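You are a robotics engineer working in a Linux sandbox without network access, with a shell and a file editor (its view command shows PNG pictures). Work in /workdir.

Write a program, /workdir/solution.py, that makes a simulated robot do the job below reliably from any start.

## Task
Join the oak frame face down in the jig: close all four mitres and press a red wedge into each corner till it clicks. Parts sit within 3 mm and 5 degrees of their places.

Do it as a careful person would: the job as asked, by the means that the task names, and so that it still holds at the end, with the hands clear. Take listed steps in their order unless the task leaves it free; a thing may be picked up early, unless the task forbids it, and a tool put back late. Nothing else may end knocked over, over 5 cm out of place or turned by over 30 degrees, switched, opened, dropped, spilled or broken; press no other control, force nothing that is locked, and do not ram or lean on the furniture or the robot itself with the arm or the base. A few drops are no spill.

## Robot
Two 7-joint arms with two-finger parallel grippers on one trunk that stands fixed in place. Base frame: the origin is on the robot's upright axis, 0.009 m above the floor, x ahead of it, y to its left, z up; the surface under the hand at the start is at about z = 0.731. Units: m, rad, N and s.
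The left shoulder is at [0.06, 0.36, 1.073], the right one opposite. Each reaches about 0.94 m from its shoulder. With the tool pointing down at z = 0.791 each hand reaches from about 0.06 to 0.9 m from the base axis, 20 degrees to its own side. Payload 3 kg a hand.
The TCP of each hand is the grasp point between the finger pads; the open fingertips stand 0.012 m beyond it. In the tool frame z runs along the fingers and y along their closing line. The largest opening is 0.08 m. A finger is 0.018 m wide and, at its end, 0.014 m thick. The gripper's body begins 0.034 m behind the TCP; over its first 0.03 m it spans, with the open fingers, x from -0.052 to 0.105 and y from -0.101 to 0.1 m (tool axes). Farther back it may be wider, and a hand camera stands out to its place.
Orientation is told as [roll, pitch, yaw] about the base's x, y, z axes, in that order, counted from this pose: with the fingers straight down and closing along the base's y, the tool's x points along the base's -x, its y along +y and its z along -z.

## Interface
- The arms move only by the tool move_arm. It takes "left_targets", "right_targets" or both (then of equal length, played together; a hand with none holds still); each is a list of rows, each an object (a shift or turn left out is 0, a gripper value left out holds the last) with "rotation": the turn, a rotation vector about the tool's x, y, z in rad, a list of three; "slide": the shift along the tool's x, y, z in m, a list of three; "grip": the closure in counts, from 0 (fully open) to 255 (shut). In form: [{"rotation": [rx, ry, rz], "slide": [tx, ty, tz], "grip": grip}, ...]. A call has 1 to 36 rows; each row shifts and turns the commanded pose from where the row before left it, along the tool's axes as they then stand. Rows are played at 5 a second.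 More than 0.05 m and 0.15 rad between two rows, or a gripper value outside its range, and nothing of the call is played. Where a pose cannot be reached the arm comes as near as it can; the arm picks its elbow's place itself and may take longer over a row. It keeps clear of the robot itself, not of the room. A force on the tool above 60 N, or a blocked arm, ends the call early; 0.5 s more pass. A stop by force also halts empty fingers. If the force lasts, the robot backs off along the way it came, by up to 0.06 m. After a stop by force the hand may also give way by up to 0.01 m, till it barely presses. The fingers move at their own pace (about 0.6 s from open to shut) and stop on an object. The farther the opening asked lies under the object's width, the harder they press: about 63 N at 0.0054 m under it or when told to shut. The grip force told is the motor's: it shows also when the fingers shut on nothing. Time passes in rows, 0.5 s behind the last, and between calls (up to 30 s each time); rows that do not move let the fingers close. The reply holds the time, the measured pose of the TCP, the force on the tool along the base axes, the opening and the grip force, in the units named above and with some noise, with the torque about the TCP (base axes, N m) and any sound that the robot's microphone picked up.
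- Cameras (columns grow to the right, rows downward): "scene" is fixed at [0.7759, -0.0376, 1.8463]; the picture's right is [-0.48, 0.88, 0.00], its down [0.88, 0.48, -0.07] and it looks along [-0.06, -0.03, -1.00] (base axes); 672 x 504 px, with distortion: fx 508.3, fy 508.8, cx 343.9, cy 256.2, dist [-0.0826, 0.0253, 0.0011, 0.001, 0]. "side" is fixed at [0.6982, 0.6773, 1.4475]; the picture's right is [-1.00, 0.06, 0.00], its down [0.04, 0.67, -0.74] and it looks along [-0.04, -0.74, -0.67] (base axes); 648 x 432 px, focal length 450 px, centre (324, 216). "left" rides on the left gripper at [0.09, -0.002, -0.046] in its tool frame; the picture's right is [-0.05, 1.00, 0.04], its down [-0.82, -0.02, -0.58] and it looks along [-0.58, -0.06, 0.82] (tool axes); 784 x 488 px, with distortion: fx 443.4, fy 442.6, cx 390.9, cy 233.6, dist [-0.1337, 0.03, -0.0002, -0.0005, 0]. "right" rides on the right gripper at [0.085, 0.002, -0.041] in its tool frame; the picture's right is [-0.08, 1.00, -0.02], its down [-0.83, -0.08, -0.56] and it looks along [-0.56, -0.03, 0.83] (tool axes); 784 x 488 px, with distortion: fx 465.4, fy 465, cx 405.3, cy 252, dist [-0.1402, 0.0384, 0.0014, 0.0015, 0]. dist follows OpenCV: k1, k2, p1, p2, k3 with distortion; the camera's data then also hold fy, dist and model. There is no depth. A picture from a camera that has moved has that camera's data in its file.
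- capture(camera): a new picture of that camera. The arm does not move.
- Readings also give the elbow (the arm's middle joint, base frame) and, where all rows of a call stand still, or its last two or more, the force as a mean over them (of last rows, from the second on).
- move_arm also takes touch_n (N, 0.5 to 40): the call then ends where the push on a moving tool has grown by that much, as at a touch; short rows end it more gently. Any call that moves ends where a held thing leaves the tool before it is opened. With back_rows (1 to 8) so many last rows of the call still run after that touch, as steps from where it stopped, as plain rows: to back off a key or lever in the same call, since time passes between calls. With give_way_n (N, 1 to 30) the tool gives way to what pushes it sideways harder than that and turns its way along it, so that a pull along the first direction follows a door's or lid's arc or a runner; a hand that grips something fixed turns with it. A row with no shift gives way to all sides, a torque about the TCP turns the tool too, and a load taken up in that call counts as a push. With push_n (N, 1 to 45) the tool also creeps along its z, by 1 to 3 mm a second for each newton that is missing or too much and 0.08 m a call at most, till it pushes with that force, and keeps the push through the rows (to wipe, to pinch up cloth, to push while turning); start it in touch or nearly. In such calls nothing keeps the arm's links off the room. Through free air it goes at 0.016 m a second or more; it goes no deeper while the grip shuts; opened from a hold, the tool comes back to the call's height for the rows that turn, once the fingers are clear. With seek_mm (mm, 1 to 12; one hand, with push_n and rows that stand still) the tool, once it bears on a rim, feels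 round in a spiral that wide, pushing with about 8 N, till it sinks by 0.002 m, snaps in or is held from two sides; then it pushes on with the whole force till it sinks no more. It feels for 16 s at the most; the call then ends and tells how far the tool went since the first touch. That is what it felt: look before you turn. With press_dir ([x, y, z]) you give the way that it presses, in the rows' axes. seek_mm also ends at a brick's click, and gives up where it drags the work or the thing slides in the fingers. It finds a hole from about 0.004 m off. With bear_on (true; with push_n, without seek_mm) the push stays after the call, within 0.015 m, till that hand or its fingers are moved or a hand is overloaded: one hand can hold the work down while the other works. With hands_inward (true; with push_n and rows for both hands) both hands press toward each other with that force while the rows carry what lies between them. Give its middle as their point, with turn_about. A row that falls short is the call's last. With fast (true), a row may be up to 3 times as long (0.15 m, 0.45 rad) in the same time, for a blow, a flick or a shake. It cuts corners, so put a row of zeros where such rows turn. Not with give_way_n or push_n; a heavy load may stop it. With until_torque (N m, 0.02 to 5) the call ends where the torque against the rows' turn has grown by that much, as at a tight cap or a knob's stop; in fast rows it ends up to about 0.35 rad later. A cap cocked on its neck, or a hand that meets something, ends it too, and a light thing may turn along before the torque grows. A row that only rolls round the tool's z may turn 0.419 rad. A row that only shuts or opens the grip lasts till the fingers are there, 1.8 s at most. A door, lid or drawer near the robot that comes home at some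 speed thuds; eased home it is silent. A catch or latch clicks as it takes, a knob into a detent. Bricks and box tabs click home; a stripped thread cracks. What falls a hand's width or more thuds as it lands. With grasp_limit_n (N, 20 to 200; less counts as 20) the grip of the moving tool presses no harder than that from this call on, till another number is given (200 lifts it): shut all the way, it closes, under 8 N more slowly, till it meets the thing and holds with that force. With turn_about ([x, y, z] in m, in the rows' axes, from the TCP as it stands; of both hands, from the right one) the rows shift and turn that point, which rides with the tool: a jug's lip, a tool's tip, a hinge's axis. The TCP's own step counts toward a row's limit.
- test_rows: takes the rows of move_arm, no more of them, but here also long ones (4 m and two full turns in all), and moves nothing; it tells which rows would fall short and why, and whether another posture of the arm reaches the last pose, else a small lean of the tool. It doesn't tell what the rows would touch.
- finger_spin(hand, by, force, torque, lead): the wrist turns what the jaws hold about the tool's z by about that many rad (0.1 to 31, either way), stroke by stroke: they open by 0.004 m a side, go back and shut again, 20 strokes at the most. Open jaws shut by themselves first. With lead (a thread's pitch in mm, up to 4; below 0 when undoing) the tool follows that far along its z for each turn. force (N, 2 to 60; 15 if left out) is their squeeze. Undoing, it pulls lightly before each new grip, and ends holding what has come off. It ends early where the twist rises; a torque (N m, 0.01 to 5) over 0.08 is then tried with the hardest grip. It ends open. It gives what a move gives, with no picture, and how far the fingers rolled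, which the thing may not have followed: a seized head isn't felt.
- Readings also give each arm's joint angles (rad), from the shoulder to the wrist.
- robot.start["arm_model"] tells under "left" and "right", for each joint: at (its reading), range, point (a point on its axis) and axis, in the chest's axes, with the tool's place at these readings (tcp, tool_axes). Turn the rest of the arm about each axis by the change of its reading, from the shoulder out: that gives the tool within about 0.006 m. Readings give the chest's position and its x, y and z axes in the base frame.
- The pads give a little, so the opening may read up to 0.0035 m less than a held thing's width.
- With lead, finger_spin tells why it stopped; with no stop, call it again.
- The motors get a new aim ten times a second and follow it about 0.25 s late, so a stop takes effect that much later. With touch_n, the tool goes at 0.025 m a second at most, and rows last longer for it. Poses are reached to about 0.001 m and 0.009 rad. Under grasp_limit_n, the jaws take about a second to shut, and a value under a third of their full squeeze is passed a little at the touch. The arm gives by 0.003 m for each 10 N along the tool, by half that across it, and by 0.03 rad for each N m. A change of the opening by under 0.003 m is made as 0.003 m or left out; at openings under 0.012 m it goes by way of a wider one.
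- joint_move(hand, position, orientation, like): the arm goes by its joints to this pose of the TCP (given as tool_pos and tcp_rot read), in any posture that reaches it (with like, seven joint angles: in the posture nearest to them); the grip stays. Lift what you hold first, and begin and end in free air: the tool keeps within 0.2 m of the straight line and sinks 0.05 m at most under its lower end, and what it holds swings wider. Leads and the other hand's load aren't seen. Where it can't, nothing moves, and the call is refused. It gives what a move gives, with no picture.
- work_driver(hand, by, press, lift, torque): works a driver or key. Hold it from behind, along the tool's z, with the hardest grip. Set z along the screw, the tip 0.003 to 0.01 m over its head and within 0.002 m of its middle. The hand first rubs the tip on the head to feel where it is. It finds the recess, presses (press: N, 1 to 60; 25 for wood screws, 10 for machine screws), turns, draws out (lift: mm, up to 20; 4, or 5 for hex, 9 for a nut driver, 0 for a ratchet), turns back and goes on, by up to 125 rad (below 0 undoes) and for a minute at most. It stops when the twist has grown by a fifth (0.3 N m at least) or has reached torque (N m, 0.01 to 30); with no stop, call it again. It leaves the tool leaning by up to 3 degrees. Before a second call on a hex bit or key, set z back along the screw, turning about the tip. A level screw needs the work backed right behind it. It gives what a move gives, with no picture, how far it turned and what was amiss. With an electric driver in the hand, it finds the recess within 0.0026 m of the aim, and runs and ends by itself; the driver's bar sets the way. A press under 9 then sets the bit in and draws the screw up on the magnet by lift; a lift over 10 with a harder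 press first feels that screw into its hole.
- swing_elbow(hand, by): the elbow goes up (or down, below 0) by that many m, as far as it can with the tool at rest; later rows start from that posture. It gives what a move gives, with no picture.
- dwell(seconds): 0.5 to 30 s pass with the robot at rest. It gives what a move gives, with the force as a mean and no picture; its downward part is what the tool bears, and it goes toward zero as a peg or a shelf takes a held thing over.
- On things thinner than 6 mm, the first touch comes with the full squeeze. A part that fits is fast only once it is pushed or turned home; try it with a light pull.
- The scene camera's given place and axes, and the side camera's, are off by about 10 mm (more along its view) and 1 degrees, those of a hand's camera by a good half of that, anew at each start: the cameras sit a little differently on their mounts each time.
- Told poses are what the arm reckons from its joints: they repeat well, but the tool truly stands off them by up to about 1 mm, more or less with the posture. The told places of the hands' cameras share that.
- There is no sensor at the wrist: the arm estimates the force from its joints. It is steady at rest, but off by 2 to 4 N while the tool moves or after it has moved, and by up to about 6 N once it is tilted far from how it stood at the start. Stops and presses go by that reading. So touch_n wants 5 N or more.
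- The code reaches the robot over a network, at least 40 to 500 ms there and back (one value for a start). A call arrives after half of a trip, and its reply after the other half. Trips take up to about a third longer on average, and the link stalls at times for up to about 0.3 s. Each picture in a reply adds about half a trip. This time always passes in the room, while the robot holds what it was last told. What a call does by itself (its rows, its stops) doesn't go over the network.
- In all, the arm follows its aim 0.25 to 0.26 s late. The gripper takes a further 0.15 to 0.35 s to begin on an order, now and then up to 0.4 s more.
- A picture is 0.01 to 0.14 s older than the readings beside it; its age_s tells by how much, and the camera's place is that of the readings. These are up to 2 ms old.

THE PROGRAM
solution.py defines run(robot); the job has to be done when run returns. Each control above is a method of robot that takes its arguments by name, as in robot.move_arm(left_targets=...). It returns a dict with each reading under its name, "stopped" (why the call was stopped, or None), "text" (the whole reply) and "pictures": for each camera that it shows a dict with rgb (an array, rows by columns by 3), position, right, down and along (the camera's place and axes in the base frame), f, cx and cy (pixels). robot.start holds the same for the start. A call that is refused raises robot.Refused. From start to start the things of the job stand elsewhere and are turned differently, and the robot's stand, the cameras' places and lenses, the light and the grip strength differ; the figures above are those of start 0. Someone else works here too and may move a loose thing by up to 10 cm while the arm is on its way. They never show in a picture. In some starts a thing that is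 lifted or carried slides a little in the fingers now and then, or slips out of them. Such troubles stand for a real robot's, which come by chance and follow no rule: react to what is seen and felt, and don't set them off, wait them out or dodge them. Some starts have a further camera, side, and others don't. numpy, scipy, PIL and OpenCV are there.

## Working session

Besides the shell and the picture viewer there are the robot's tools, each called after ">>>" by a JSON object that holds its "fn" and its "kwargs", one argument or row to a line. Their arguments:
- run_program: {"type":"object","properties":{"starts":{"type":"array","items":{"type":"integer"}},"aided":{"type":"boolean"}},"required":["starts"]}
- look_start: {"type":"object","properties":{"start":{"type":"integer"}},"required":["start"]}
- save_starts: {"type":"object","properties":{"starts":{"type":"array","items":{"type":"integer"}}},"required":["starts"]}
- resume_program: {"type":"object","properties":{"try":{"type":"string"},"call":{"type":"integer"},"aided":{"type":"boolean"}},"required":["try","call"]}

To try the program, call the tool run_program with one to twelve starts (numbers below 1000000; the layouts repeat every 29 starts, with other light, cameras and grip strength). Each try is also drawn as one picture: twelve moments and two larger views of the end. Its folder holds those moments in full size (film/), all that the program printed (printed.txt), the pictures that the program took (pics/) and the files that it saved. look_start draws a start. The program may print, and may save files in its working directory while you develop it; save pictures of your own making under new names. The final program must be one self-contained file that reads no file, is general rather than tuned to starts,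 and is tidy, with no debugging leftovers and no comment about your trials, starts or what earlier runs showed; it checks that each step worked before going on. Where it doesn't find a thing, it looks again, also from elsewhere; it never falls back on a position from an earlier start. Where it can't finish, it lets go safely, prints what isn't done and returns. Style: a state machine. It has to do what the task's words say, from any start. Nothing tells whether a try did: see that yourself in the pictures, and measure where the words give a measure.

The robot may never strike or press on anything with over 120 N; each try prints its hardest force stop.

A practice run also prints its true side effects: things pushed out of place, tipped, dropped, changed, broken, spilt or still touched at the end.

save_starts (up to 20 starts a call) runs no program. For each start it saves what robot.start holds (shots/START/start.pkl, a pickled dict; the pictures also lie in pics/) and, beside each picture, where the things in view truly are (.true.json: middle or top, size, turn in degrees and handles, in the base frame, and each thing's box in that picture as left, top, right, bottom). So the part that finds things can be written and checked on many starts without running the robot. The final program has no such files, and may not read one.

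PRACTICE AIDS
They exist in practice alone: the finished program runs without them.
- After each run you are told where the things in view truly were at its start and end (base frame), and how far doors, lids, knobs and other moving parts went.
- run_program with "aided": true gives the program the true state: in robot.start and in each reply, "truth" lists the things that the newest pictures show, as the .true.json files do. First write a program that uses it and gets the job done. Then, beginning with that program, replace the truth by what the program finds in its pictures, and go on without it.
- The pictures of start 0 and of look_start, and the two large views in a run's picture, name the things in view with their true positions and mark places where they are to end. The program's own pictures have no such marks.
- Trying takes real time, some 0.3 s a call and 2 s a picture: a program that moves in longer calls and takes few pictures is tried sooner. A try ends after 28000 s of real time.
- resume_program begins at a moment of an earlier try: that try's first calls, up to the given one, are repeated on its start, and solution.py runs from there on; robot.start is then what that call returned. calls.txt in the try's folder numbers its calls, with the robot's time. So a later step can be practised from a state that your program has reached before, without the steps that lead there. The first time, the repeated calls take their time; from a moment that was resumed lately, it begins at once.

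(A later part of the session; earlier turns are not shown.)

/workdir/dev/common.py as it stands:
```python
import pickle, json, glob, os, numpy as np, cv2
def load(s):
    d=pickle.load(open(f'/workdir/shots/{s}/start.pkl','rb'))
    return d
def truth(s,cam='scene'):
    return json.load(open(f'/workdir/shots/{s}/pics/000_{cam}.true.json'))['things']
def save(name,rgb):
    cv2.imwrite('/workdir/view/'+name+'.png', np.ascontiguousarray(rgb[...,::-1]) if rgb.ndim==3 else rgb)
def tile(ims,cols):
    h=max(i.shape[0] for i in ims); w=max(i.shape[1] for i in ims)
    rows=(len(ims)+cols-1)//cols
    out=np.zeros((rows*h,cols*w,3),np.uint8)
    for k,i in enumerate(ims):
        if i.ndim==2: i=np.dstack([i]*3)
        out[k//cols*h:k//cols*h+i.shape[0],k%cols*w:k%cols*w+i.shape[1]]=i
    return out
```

View /workdir/view/a.png

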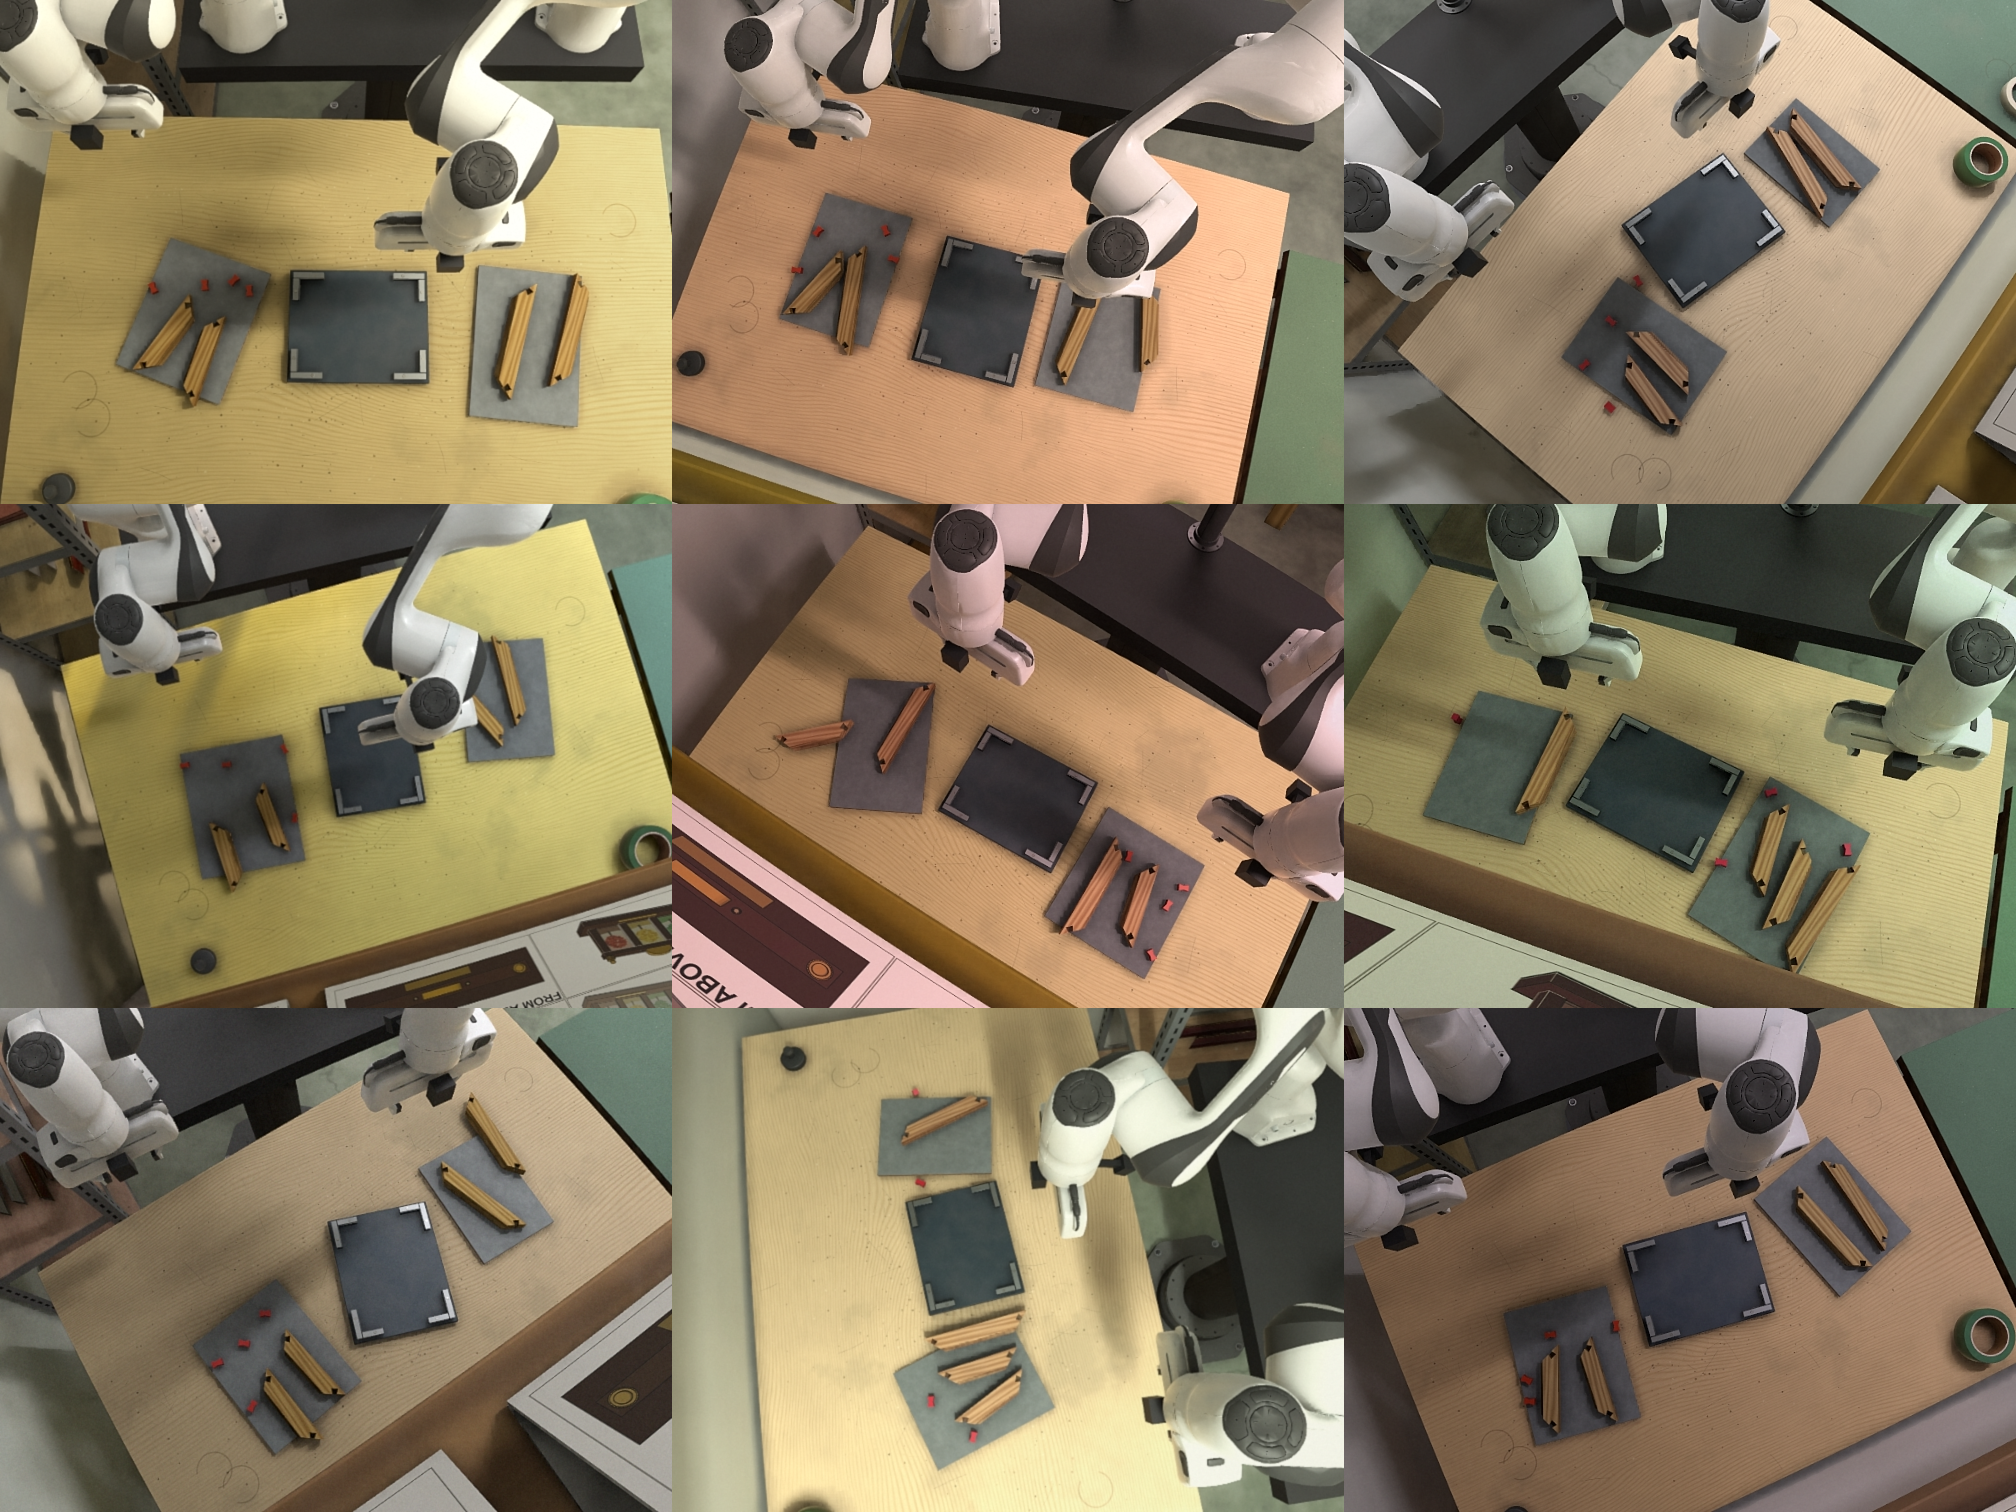

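View /workdir/view/b.png

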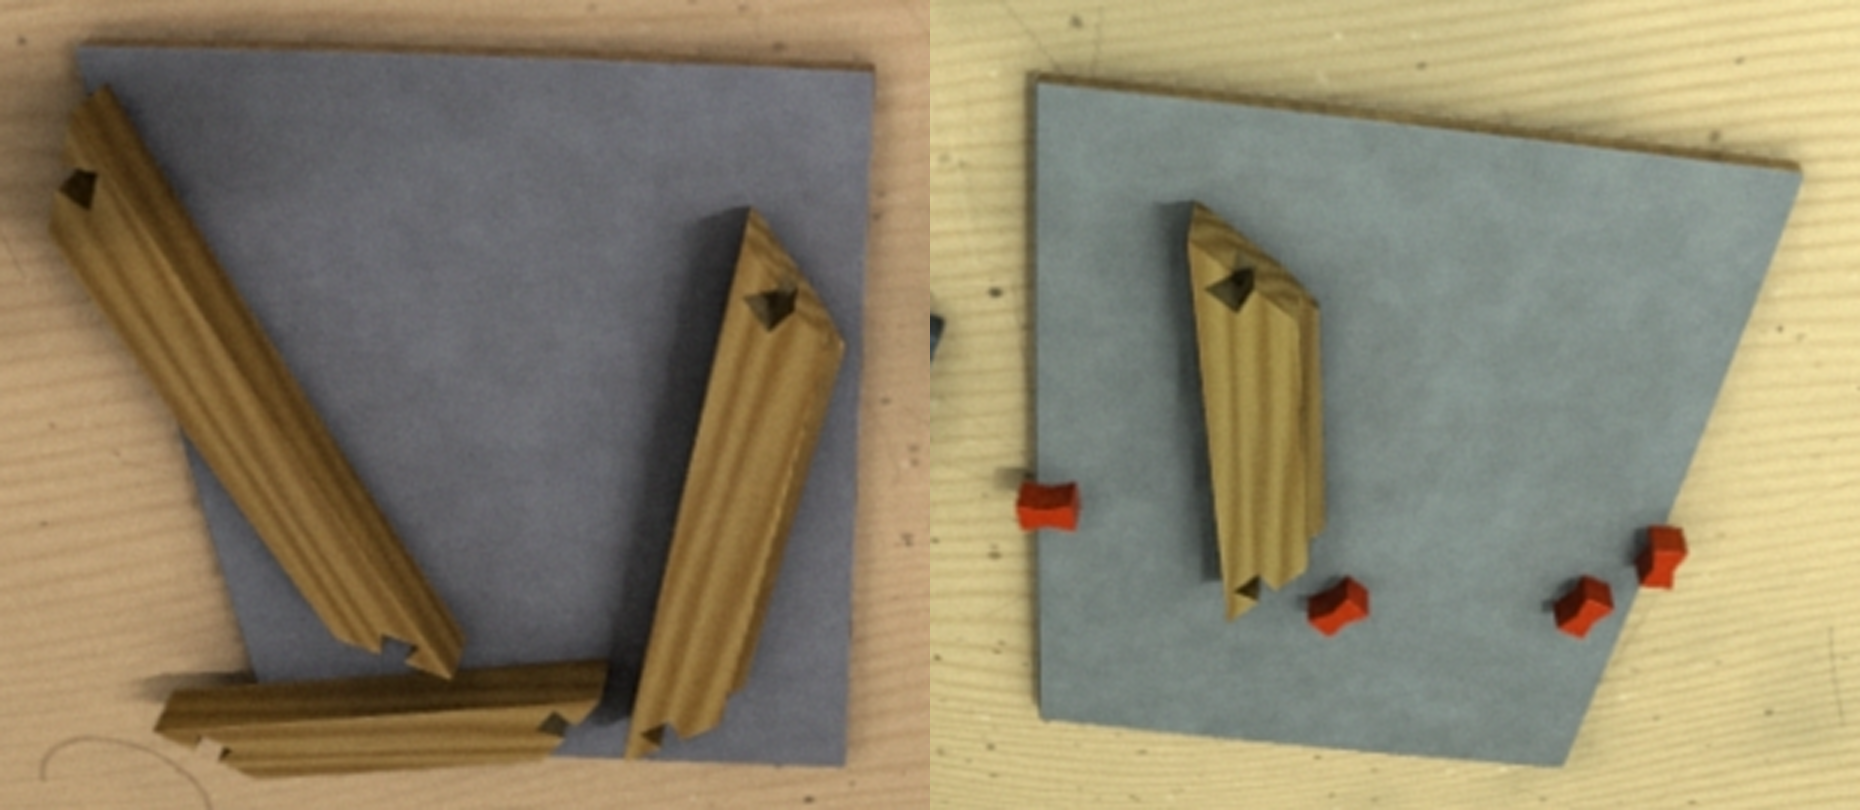

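```bash
cd /workdir/dev && python3 -c "
from common import *
for s in range(29):
    d=load(s)
    T={}
    for c in d['pictures']:
        for t in truth(s,c): T[(t['name'],tuple(t['centre']))]=t
    T=list(T.values())
    j=[t for t in T if 'jig' in t['name']][0]
    print('==',s,len(T),len(d['pictures']),j['centre'],j['size'],j['yaw'],j['foot_top_z'], [d['pictures'][c]['rgb'].shape[:2] for c in d['pictures']],[d['pictures'][c]['f'] for c in d['pictures']])
    print('    S',' '.join('(%.2f %.2f %d)'%(t['centre'][0],t['centre'][1],t['yaw']) for t in T if 'oak' in t['name']),'W',' '.join('(%.2f %.2f)'%(t['centre'][0],t['centre'][1]) for t in T if 'wedge' in t['name']))
    for t in T:
        if t['tilt']!=0 or ( ('oak' in t['name'] or 'wedge' in t['name']) and t['foot_top_z'][0]<j['foot_top_z'][0]+0.005):
            print('      ',t['name'][:12],t['centre'],t['size'],t['yaw'],t['tilt'],t['foot_top_z'], {k:v for k,v in t.items() if k not in ('name','centre','size','yaw','tilt','foot_top_z','box')} or '')
"
```

```text
== 0 11 4 [0.735, -0.061, 0.744] [0.246, 0.198, 0.025] 152.0 [0.731, 0.756] [(504, 672), (488, 784), (488, 784), (432, 648)] [508.3, 465.4, 443.4, 450.2]
    S (0.79 -0.42 -169) (0.70 0.18 0) (0.84 -0.28 -21) (0.92 -0.42 -89) W (0.79 0.20) (0.77 0.31) (0.74 0.11) (0.80 0.29)
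== 1 11 4 [0.707, -0.12, 0.756] [0.257, 0.207, 0.026] 89.0 [0.743, 0.769] [(504, 672), (488, 784), (488, 784), (432, 648)] [590.6, 413.1, 446.9, 453.2]
    S (0.72 0.27 -18) (0.77 -0.41 162) (0.73 0.16 163) (0.73 -0.47 -35) W (0.64 -0.32) (0.62 -0.35) (0.64 -0.50) (0.63 -0.41)
== 2 11 4 [0.669, -0.207, 0.746] [0.273, 0.22, 0.027] 175.0 [0.732, 0.76] [(504, 672), (488, 784), (488, 784), (432, 648)] [516.3, 524.4, 447.9, 593.5]
    S (0.69 -0.48 -176) (0.65 0.15 6) (0.68 0.00 166) (0.68 -0.55 -31) W (0.59 -0.41) (0.56 -0.58) (0.65 -0.61) (0.54 -0.44)
== 3 11 4 [0.684, 0.013, 0.754] [0.281, 0.227, 0.028] 81.0 [0.74, 0.768] [(504, 672), (488, 784), (488, 784), (432, 648)] [494.8, 481.4, 487.5, 411.9]
    S (0.75 0.32 172) (0.82 -0.24 0) (0.74 0.26 -16) (0.85 -0.32 173) W (0.71 -0.37) (0.69 -0.27) (0.66 -0.17) (0.81 -0.40)
       red corner w [0.664, -0.168, 0.747] [0.025, 0.025, 0.014] 119.0 0 [0.74, 0.753] 
       red corner w [0.812, -0.397, 0.747] [0.025, 0.025, 0.014] 3.0 90 [0.729, 0.765] 
== 4 11 4 [0.611, -0.04, 0.761] [0.244, 0.197, 0.024] -4.0 [0.749, 0.773] [(504, 672), (488, 784), (488, 784), (432, 648)] [644.8, 505.3, 456.9, 436.7]
    S (0.52 0.29 1) (0.70 -0.29 -171) (0.56 0.20 29) (0.75 -0.39 6) W (0.56 -0.22) (0.71 -0.23) (0.56 -0.35) (0.54 -0.44)
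== 5 11 4 [0.614, -0.003, 0.745] [0.253, 0.205, 0.025] -83.0 [0.733, 0.758] [(504, 672), (488, 784), (488, 784), (432, 648)] [545.1, 513.7, 445.4, 404.1]
    S (0.63 -0.28 -171) (0.65 0.30 -166) (0.68 0.22 4) (0.76 -0.41 -43) W (0.58 0.36) (0.72 0.37) (0.59 0.24) (0.62 0.35)
       short oak si [0.76, -0.412, 0.75] [0.166, 0.035, 0.021] -43.0 4 [0.733, 0.767] 
== 6 11 4 [0.587, -0.147, 0.756] [0.258, 0.208, 0.026] 76.0 [0.743, 0.769] [(504, 672), (488, 784), (488, 784), (432, 648)] [576.5, 479.7, 460.9, 474.5]
    S (0.74 0.17 158) (0.65 0.07 175) (0.59 -0.34 -6) (0.71 0.12 -13) W (0.69 -0.01) (0.62 0.20) (0.55 0.06) (0.54 -0.55)
       red corner w [0.54, -0.554, 0.753] [0.023, 0.023, 0.013] -6.0 90 [0.737, 0.769] 
== 7 10 4 [0.722, -0.003, 0.763] [0.263, 0.212, 0.026] -15.0 [0.749, 0.776] [(504, 672), (488, 784), (488, 784), (432, 648)] [517.4, 481.1, 463.3, 593.5]
    S (0.56 0.34 -179) (0.82 -0.24 -164) (0.67 0.23 -157) (0.87 -0.31 -168) W (0.73 -0.39) (0.69 -0.27) (0.72 -0.33) (0.84 -0.37)
== 8 11 4 [0.755, -0.104, 0.758] [0.255, 0.206, 0.025] -82.0 [0.746, 0.771] [(504, 672), (488, 784), (488, 784), (432, 648)] [493.9, 459.3, 440.4, 491.1]
    S (0.78 -0.41 -158) (0.74 0.15 12) (0.74 0.08 10) (0.72 0.22 31) W (0.84 -0.26) (0.85 0.21) (0.83 -0.48) (0.77 0.28)
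       red corner w [0.837, -0.258, 0.752] [0.023, 0.023, 0.013] -76.0 0 [0.746, 0.758] 
       red corner w [0.833, -0.481, 0.756] [0.023, 0.023, 0.013] 49.0 59 [0.739, 0.773] 
== 9 10 4 [0.656, -0.056, 0.747] [0.27, 0.218, 0.027] -96.0 [0.734, 0.761] [(504, 672), (488, 784), (488, 784), (432, 648)] [537.1, 498.8, 510.2, 437.7]
    S (0.63 0.32 13) (0.78 -0.33 177) (0.66 0.23 -159) (0.76 -0.42 161) W (0.69 -0.25) (0.66 -0.38) (0.77 -0.47) (0.72 -0.46)
== 10 11 4 [0.665, -0.105, 0.757] [0.275, 0.222, 0.027] -92.0 [0.743, 0.771] [(504, 672), (488, 784), (488, 784), (432, 648)] [632.1, 432.2, 496.3, 461.0]
    S (0.75 0.25 140) (0.69 -0.34 4) (0.62 0.11 -164) (0.74 -0.45 4) W (0.60 -0.27) (0.77 -0.29) (0.71 -0.51) (0.60 -0.41)
       red corner w [0.599, -0.266, 0.75] [0.025, 0.025, 0.014] -161.0 0 [0.743, 0.757] 
== 11 11 4 [0.73, -0.045, 0.743] [0.262, 0.211, 0.026] -73.0 [0.73, 0.756] [(504, 672), (488, 784), (488, 784), (432, 648)] [498.1, 490.4, 461.5, 593.5]
    S (0.68 0.32 -97) (0.85 -0.25 -13) (0.83 -0.33 -168) (0.76 0.20 -179) W (0.61 0.31) (0.62 0.23) (0.64 0.12) (0.71 0.13)
== 12 11 4 [0.652, -0.022, 0.756] [0.254, 0.205, 0.025] -91.0 [0.743, 0.768] [(504, 672), (488, 784), (488, 784), (432, 648)] [488.8, 451.7, 485.1, 593.5]
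    S (0.67 0.33 78) (0.77 -0.23 174) (0.54 0.19 46) (0.79 -0.35 143) W (0.77 -0.19) (0.66 -0.22) (0.70 -0.29) (0.67 -0.41)
       red corner w [0.667, -0.407, 0.749] [0.023, 0.023, 0.012] -59.0 0 [0.743, 0.756] 
       long side bo [0.673, 0.264, 0.748] [0.212, 0.262, 0.009] 84.0 180 [0.743, 0.752] 
== 13 11 4 [0.752, -0.185, 0.762] [0.277, 0.224, 0.028] -174.0 [0.748, 0.775] [(504, 672), (488, 784), (488, 784), (432, 648)] [571.3, 519.3, 447.1, 482.5]
    S (0.76 -0.49 -157) (0.67 0.06 -11) (0.76 -0.38 180) (0.68 0.16 152) W (0.61 0.02) (0.68 0.20) (0.80 0.16) (0.67 0.01)
== 14 11 4 [0.672, -0.071, 0.762] [0.268, 0.216, 0.027] -76.0 [0.749, 0.776] [(504, 672), (488, 784), (488, 784), (432, 648)] [612.8, 432.2, 504.0, 523.9]
    S (0.65 0.28 -62) (0.81 -0.28 33) (0.56 0.11 -165) (0.76 -0.44 -10) W (0.62 -0.43) (0.70 -0.34) (0.70 -0.48) (0.65 -0.47)
== 15 11 4 [0.633, -0.181, 0.752] [0.266, 0.215, 0.027] -85.0 [0.739, 0.766] [(504, 672), (488, 784), (488, 784), (432, 648)] [532.4, 480.9, 513.6, 542.0]
    S (0.66 -0.39 -157) (0.75 0.15 6) (0.63 -0.52 -156) (0.74 0.07 170) W (0.62 0.14) (0.63 0.02) (0.74 0.20) (0.74 0.01)
== 16 11 4 [0.571, -0.202, 0.744] [0.279, 0.225, 0.028] 13.0 [0.73, 0.758] [(504, 672), (488, 784), (488, 784), (432, 648)] [410.7, 479.1, 471.3, 593.5]
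    S (0.73 -0.48 -25) (0.74 -0.41 1) (0.61 0.09 155) (0.71 0.18 -7) W (0.77 0.04) (0.73 -0.58) (0.82 0.10) (0.57 -0.56)
       red corner w [0.73, -0.579, 0.737] [0.025, 0.025, 0.014] 29.0 0 [0.73, 0.744] 
== 17 11 4 [0.631, -0.041, 0.761] [0.27, 0.218, 0.027] -164.0 [0.748, 0.775] [(504, 672), (488, 784), (488, 784), (432, 648)] [595.4, 495.4, 471.4, 593.5]
    S (0.55 0.26 82) (0.77 -0.21 -17) (0.63 0.24 67) (0.74 -0.33 -170) W (0.63 -0.23) (0.72 -0.41) (0.64 -0.41) (0.78 -0.37)
== 18 11 4 [0.677, -0.177, 0.75] [0.245, 0.198, 0.024] -82.0 [0.737, 0.762] [(504, 672), (488, 784), (488, 784), (432, 648)] [625.5, 511.2, 415.7, 593.5]
    S (0.64 -0.53 2) (0.68 0.10 36) (0.67 -0.45 -3) (0.66 0.15 21) W (0.62 -0.35) (0.69 -0.36) (0.63 0.21) (0.82 0.21)
       red corner w [0.622, -0.354, 0.744] [0.022, 0.022, 0.012] 47.0 0 [0.737, 0.75] 
       red corner w [0.687, -0.358, 0.744] [0.022, 0.022, 0.012] 5.0 0 [0.737, 0.75] 
== 19 11 4 [0.707, -0.041, 0.749] [0.279, 0.225, 0.028] -93.0 [0.735, 0.763] [(504, 672), (488, 784), (488, 784), (432, 648)] [587.3, 453.7, 432.8, 441.0]
    S (0.57 0.25 -165) (0.80 -0.32 6) (0.60 0.17 -169) (0.79 -0.40 -26) W (0.84 -0.22) (0.65 -0.37) (0.76 -0.21) (0.66 -0.29)
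       red corner w [0.837, -0.218, 0.742] [0.025, 0.025, 0.014] 49.0 0 [0.735, 0.749] 
       red corner w [0.764, -0.213, 0.742] [0.025, 0.025, 0.014] -127.0 0 [0.735, 0.749] 
== 20 10 4 [0.711, -0.118, 0.757] [0.251, 0.203, 0.025] -16.0 [0.744, 0.769] [(504, 672), (488, 784), (488, 784), (432, 648)] [488.7, 459.6, 421.0, 454.7]
    S (0.78 0.26 1) (0.74 -0.37 -169) (0.75 0.19 -176) (0.69 -0.50 -76) W (0.70 -0.31) (0.64 -0.31) (0.76 -0.43) (0.57 -0.46)
== 21 11 4 [0.672, -0.06, 0.747] [0.25, 0.202, 0.025] 12.0 [0.735, 0.76] [(504, 672), (488, 784), (488, 784), (432, 648)] [564.5, 523.0, 467.0, 518.4]
    S (0.57 0.24 -5) (0.77 -0.39 18) (0.67 0.16 -8) (0.72 -0.28 1) W (0.64 -0.35) (0.71 -0.45) (0.65 -0.46) (0.61 -0.39)
== 22 11 4 [0.626, -0.211, 0.744] [0.267, 0.216, 0.027] -104.0 [0.731, 0.758] [(504, 672), (488, 784), (488, 784), (432, 648)] [623.5, 463.6, 482.2, 411.2]
    S (0.60 -0.58 -178) (0.62 0.02 -46) (0.55 -0.48 -180) (0.63 0.10 174) W (0.64 0.17) (0.75 -0.01) (0.69 -0.03) (0.58 0.17)
== 23 11 4 [0.644, -0.173, 0.744] [0.242, 0.196, 0.024] -24.0 [0.731, 0.756] [(504, 672), (488, 784), (488, 784), (432, 648)] [546.8, 446.0, 462.0, 593.5]
    S (0.78 0.21 -17) (0.71 0.17 19) (0.70 -0.52 -143) (0.74 0.07 -179) W (0.62 0.12) (0.56 0.21) (0.54 0.17) (0.64 0.07)
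== 24 11 4 [0.622, -0.203, 0.752] [0.252, 0.204, 0.025] -167.0 [0.74, 0.765] [(504, 672), (488, 784), (488, 784), (432, 648)] [439.7, 446.5, 439.9, 514.5]
    S (0.86 0.17 -171) (0.60 0.08 178) (0.69 -0.45 -11) (0.63 0.16 176) W (0.65 -0.60) (0.67 0.20) (0.74 0.08) (0.63 0.22)
       long oak sid [0.858, 0.165, 0.757] [0.214, 0.035, 0.021] -171.0 6 [0.74, 0.775] 
       red corner w [0.654, -0.598, 0.746] [0.023, 0.023, 0.012] 26.0 0 [0.74, 0.752] 
== 25 11 4 [0.69, -0.064, 0.755] [0.277, 0.224, 0.028] -180.0 [0.741, 0.769] [(504, 672), (488, 784), (488, 784), (432, 648)] [589.4, 475.0, 490.8, 593.5]
    S (0.70 0.30 170) (0.73 -0.28 25) (0.73 0.21 -159) (0.76 -0.40 179) W (0.57 -0.29) (0.63 -0.44) (0.67 -0.25) (0.79 -0.45)
== 26 11 4 [0.707, -0.135, 0.76] [0.258, 0.208, 0.026] -173.0 [0.747, 0.773] [(504, 672), (488, 784), (488, 784), (432, 648)] [631.2, 521.2, 442.1, 532.4]
    S (0.71 -0.50 11) (0.80 -0.31 5) (0.70 -0.41 8) (0.69 0.23 171) W (0.66 0.28) (0.83 0.17) (0.59 0.19) (0.68 0.10)
       short oak si [0.8, -0.313, 0.758] [0.169, 0.036, 0.022] 5.0 0 [0.747, 0.769] 
== 27 10 4 [0.68, -0.041, 0.742] [0.246, 0.199, 0.025] -167.0 [0.73, 0.755] [(504, 672), (488, 784), (488, 784), (432, 648)] [480.7, 452.7, 427.7, 567.8]
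    S (0.63 0.39 -34) (0.76 -0.27 172) (0.62 0.23 -165) (0.86 -0.36 -56) W (0.60 -0.23) (0.68 -0.35) (0.70 -0.40) (0.64 -0.41)
== 28 10 4 [0.774, -0.084, 0.757] [0.268, 0.216, 0.027] -85.0 [0.744, 0.771] [(504, 672), (488, 784), (488, 784), (432, 648)] [506.0, 475.8, 482.4, 593.5]
    S (0.88 -0.40 -36) (0.81 -0.31 -171) (0.81 0.11 -2) (0.84 0.25 -7) W (0.70 -0.42) (0.75 -0.36) (0.76 -0.45) (0.68 -0.29)
       long oak sid [0.814, 0.106, 0.763] [0.227, 0.037, 0.023] -2.0 9 [0.744, 0.782] 
```

```bash
cd /workdir/dev && python3 -c "
from common import *
save('a',tile([load(s)['pictures']['scene']['rgb'] for s in range(10,19)],3))
save('b',tile([load(s)['pictures']['scene']['rgb'] for s in range(19,28)],3))
"
```

```text
(no output)
```

View /workdir/view/a.png

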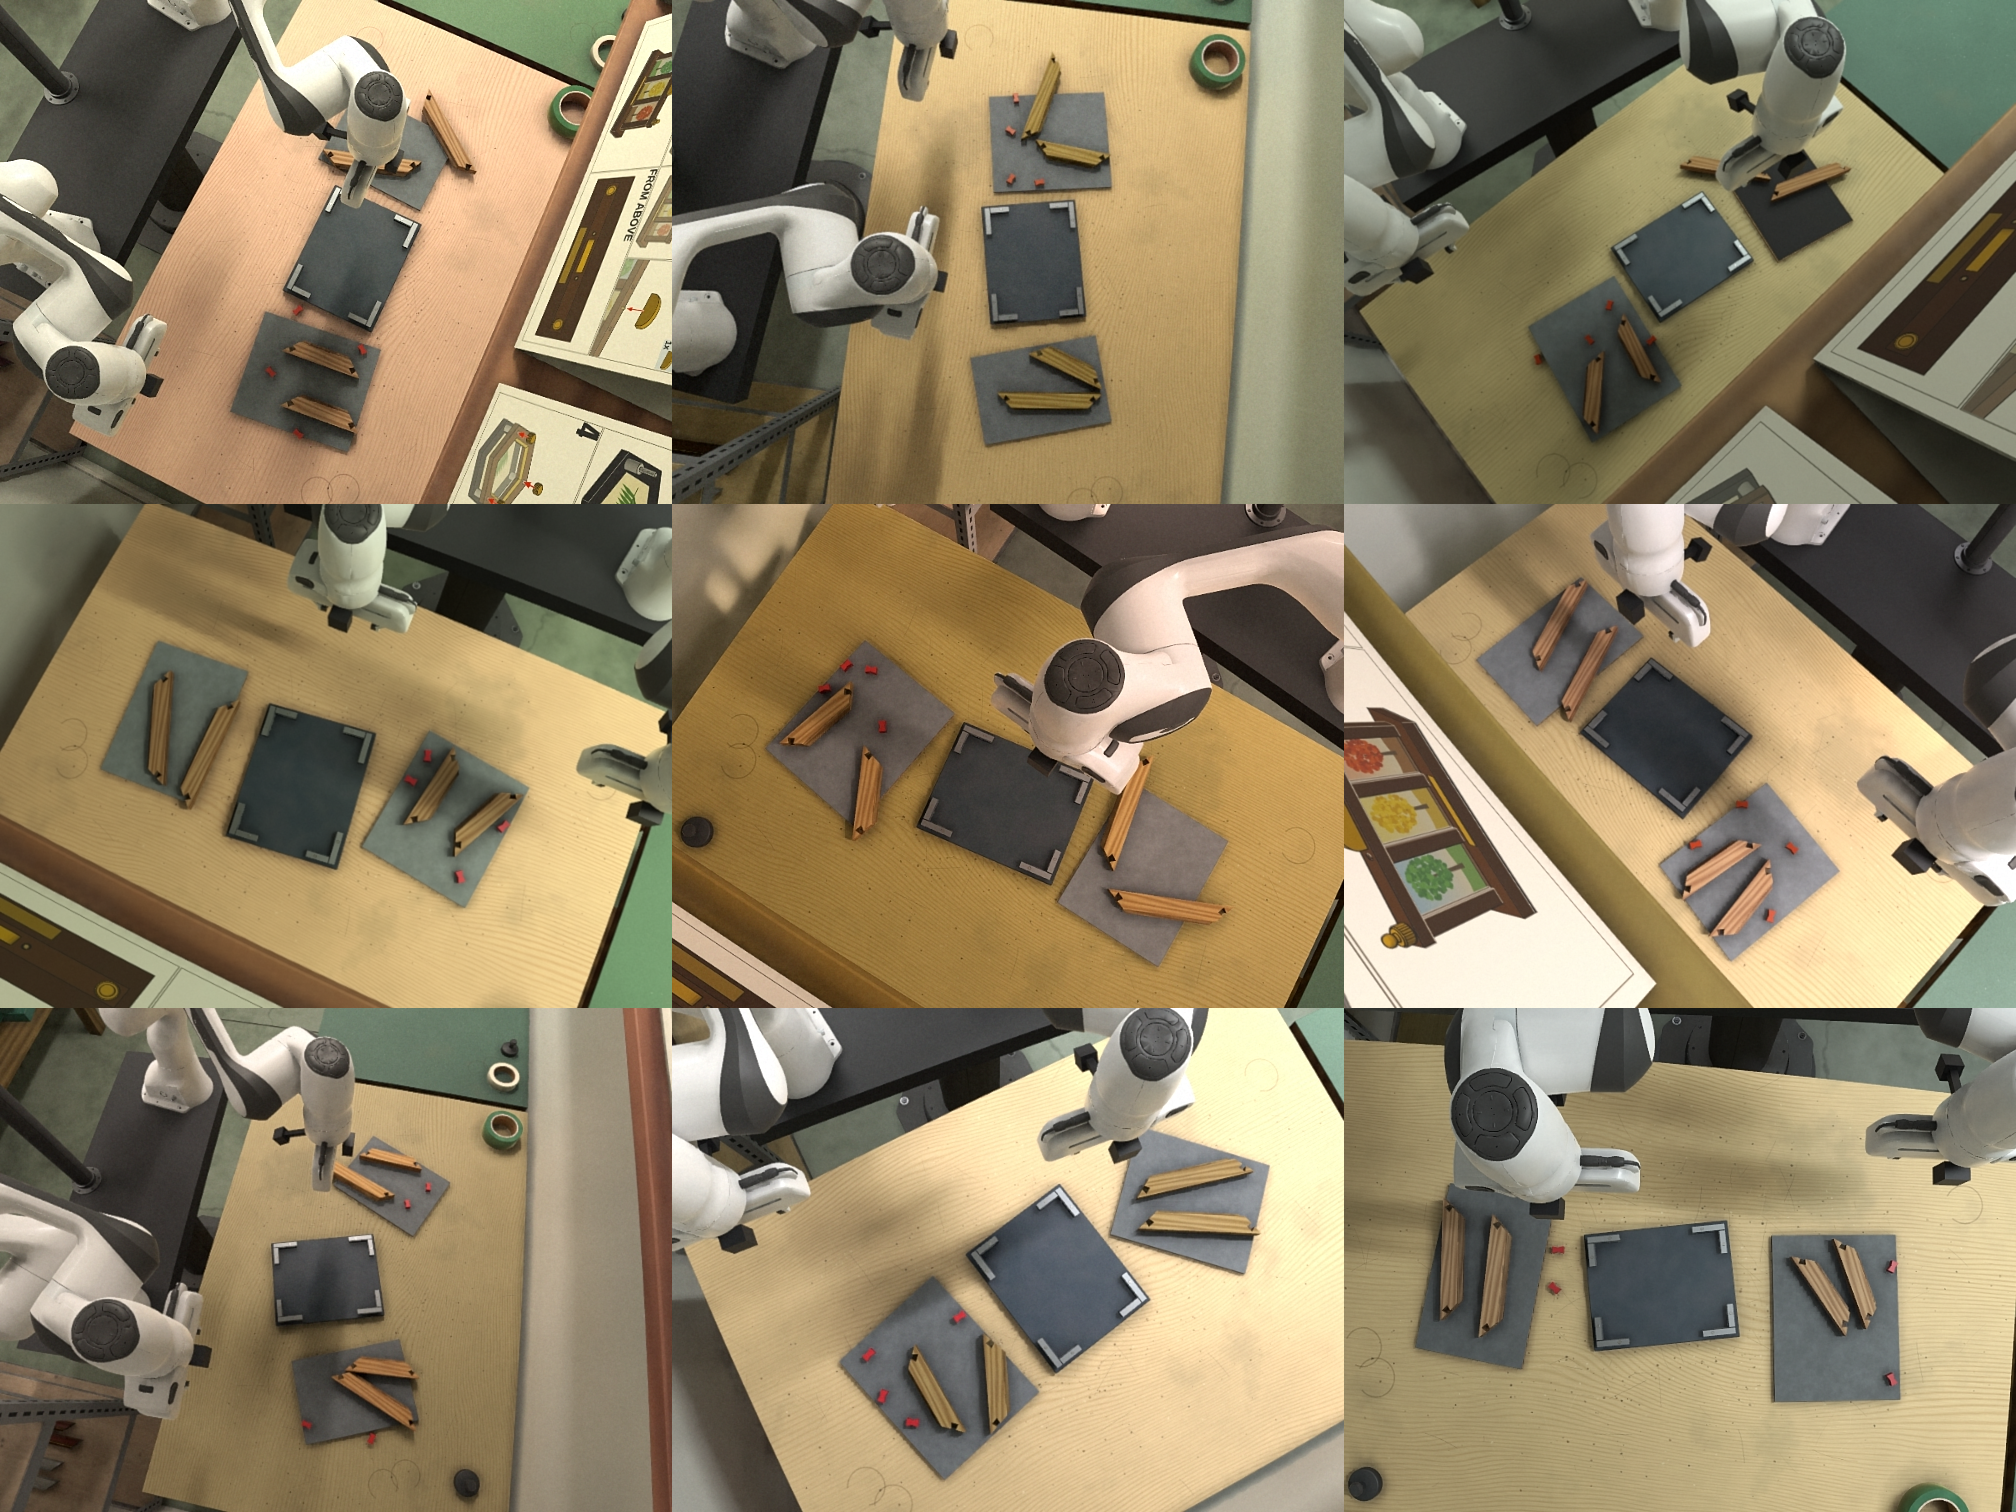

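View /workdir/view/b.png

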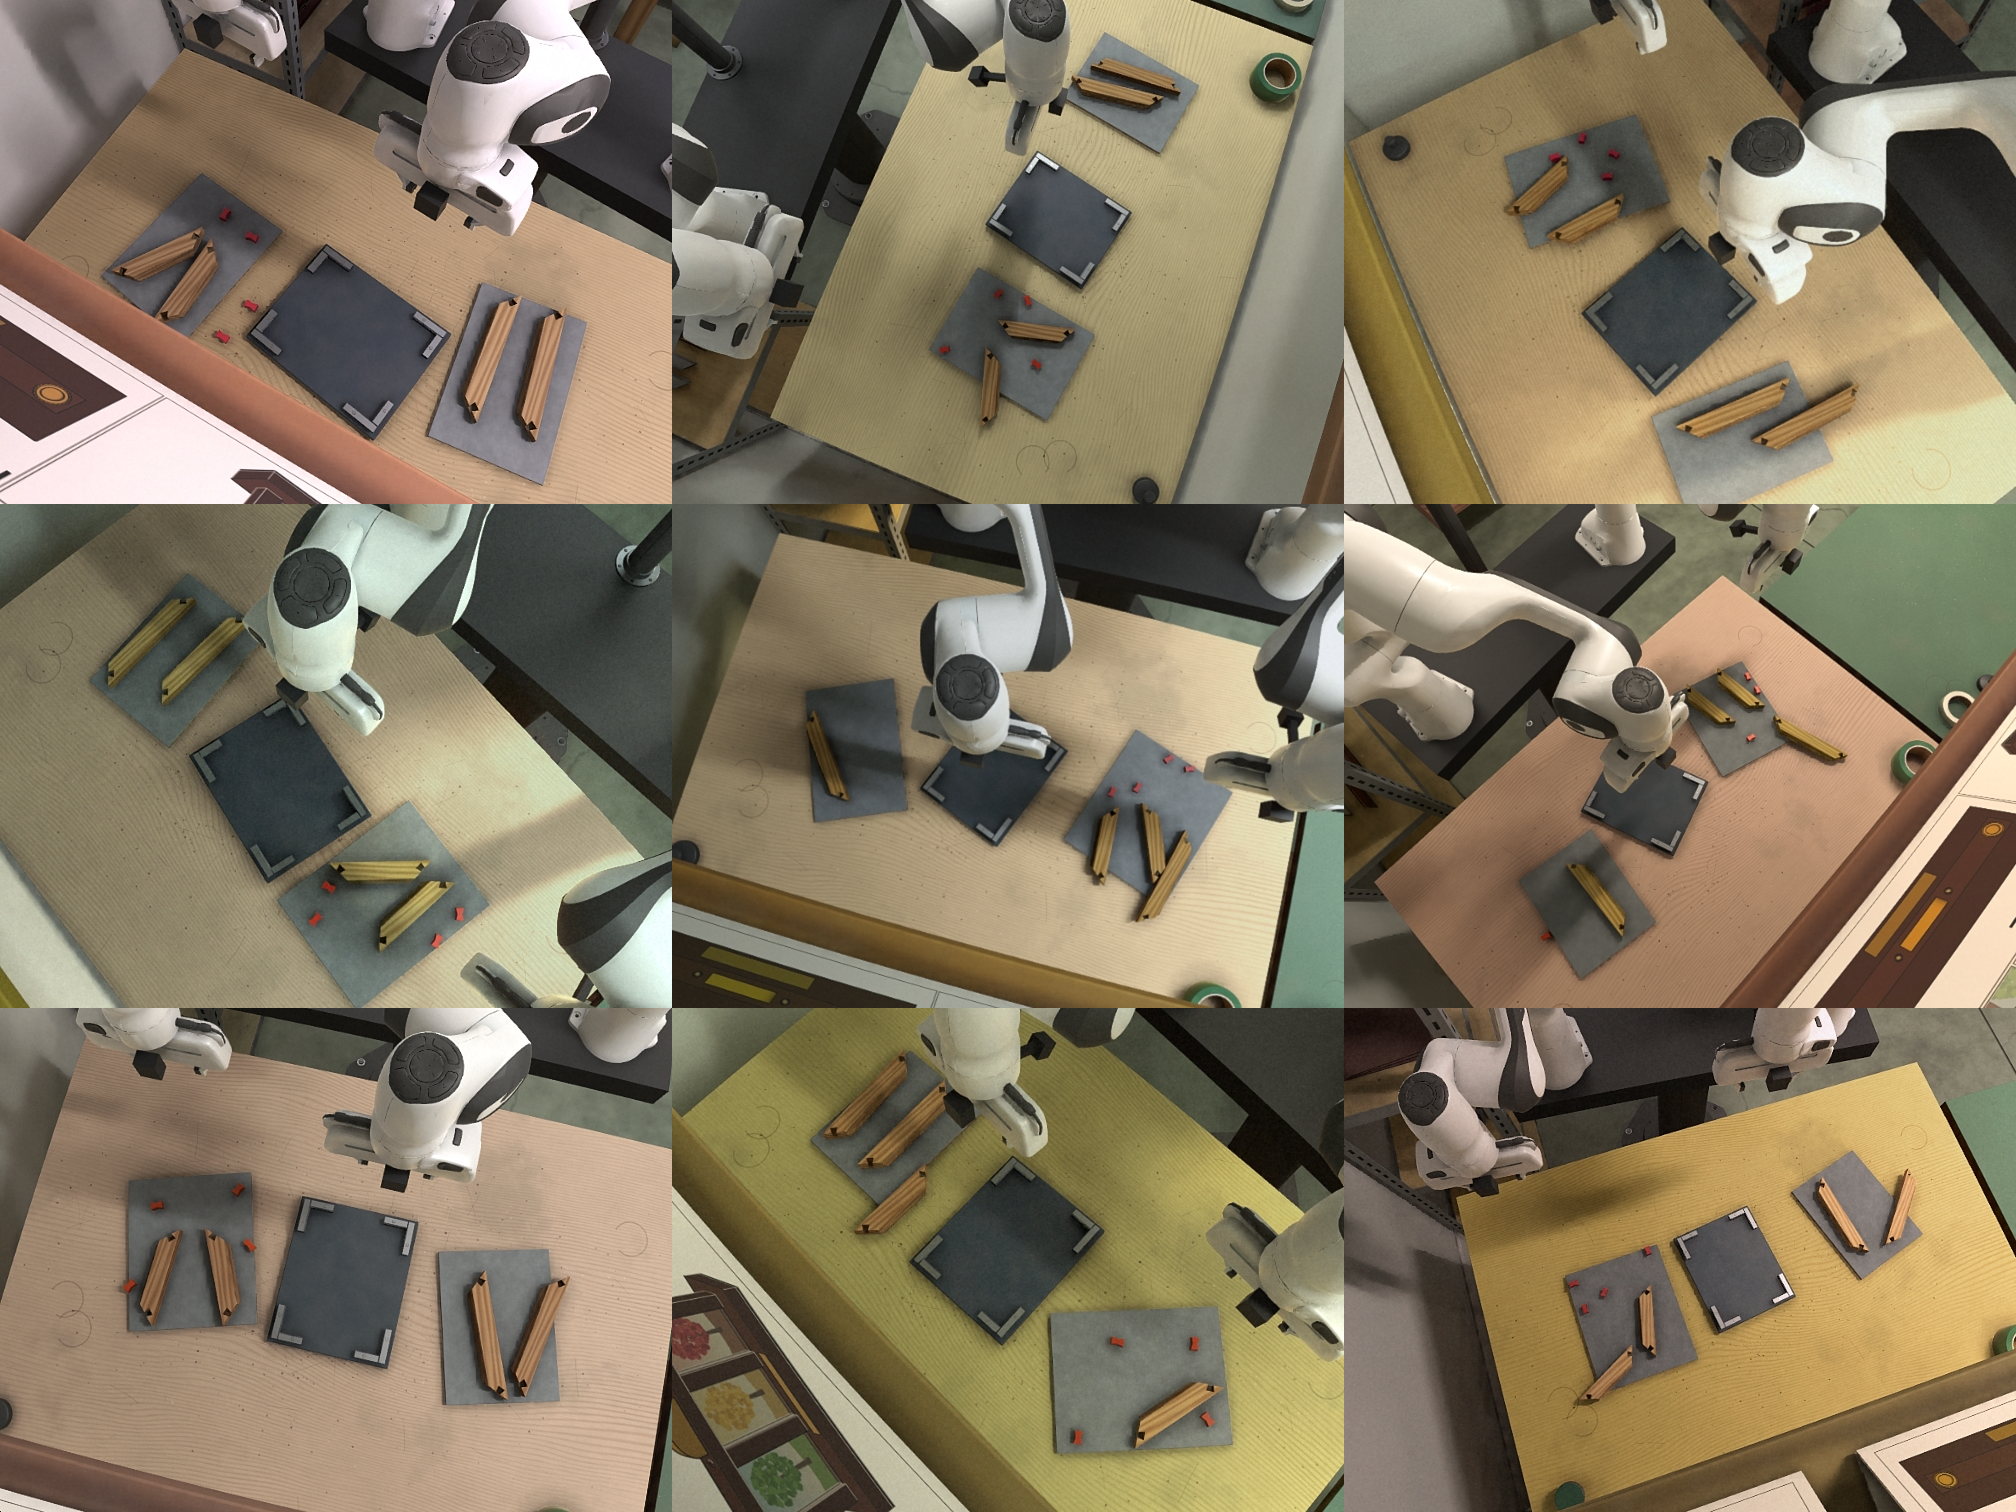

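```bash
cd /workdir && cat > dev/base.py <<'EOF'
import numpy as np, pickle, time
from scipy.spatial.transform import Rotation as Rot
R0=np.diag([-1.,1,-1])
def Rz(a): return Rot.from_rotvec([0,0,a]).as_matrix()
def Rv(v): return Rot.from_rotvec(v).as_matrix()
class Bot:
    def __init__(s,robot):
        s.r=robot; s.last=robot.start; s.cmd={h:s.pose(h) for h in ('left','right')}; s.log=[]
    def pose(s,h,d=None):
        d=d or s.last
        return np.array(d[h+'_tool_pos']),Rot.from_euler('xyz',d[h+'_tcp_rot']).as_matrix()@R0
    def go(s,h,p,R=None,grip=None,step=0.045,hold=0,sync=False,**kw):
        p0,Ra=s.pose(h) if sync else s.cmd[h]
        R=Ra if R is None else R; p=np.array(p,float)
        rv=Rot.from_matrix(Ra.T@R).as_rotvec()
        n=int(max(1,np.ceil(np.linalg.norm(p-p0)/step),np.ceil(np.linalg.norm(rv)/0.14)))
        rows=[]
        for i in range(n):
            Ri=Ra@Rv(rv*i/n)
            row={'rotation':(rv/n).tolist(),'slide':(Ri.T@(p-p0)/n).tolist()}
            if grip is not None: row['grip']=int(grip)
            rows.append(row)
        rows+=[{'slide':[0,0,0]}]*hold
        for i in range(0,len(rows),36):
            t=time.time()
            s.last=s.r.move_arm(**{h+'_targets':rows[i:i+36]},**kw)
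        s.cmd[h]=(p,R)
        q,Rq=s.pose(h)
        print(h,'t',s.last['t'],'pos',q,'err',np.round((q-p)*1000,1),np.round(Rot.from_matrix(Rq@R.T).as_rotvec(),3),'F',s.last[h+'_contact_force'],'gap',s.last[h+'_finger_gap'],s.last[h+'_finger_force'],s.last['stopped'],list(s.last['pictures']),{k:v for k,v in s.last.items() if k not in s.r.start})
        if s.last['stopped']: s.cmd[h]=s.pose(h)
        return s.last
    def snap(s,cam,tag=''):
        d=s.r.capture(camera=cam)
        d=dict(d); d['tag']=tag; d['cam']=cam
        s.log.append(d); return d
    def dump(s,name='log.pkl'):
        pickle.dump(s.log,open(name,'wb'))
    def aim(s,h,target,dist,yaw,tilt=0.0):
        pic=s.r.start['pictures'][h]; p,R=s.pose(h,s.r.start)
        c=R.T@(pic['position']-p); a=R.T@pic['along']
        Rt=Rz(yaw)@R0@Rv([0,tilt,0])
        return np.array(target)-Rt@(c+a*dist),Rt
EOF
cat dev/base.py - > solution.py <<'EOF'
def run(robot):
    b=Bot(robot)
    T=robot.start['truth']; print(T)
    T=T['things'] if isinstance(T,dict) else T
    jig=[t for t in T if 'jig' in t['name']][0]; jc=np.array(jig['centre'])
    h='right'
    for dist,yaw,tilt in [(.32,0,0),(.3,0,.6),(.3,.8,.3),(.3,-.8,.3),(.3,1.57,0)]:
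        b.go(h,*b.aim(h,jc,dist,yaw,tilt)); d=b.snap(h,'jig')
    print(b.last['text']); print(d['text']); print(d.keys())
    corner=jc+Rz(np.radians(jig['yaw']))@np.array([.1,.075,0])
    for dist,yaw,tilt in [(.2,0,0),(.17,0,.6),(.2,1.5,0)]:
        b.go(h,*b.aim(h,corner,dist,yaw,tilt)); b.snap(h,'corner')
    b.go(h,[.45,-.4,1.0],R0)
    h='left'
    for dist,yaw,tilt in [(.3,0,0),(.3,0,.6),(.3,.8,.3),(.3,-.8,.3),(.3,-1.57,0)]:
        b.go(h,*b.aim(h,jc,dist,yaw,tilt)); d=b.snap(h,'jig')
    for dist,yaw,tilt in [(.22,0,0),(.2,-1.57,.6),(.2,-1.57,0),(.2,-.8,0),(.2,.8,0)]:
        b.go(h,*b.aim(h,[.72,.183,.751],dist,yaw,tilt)); b.snap(h,'side')
    for dist,yaw,tilt in [(.15,0,0),(.13,0,.6),(.15,-1.57,0),(.15,-.8,0),(.15,.8,0)]:
        b.go(h,*b.aim(h,[.785,.30,.746],dist,yaw,tilt)); b.snap(h,'wedge')
    b.go(h,[.5,.3,.95],R0)
    for g in (0,128,200,255):
        b.go(h,[.5,.3,.95],R0,grip=g,hold=3); b.snap(h,'grip')
    b.snap('scene'); b.snap('side')
    b.dump()
EOF
```

```text
(no output)
```

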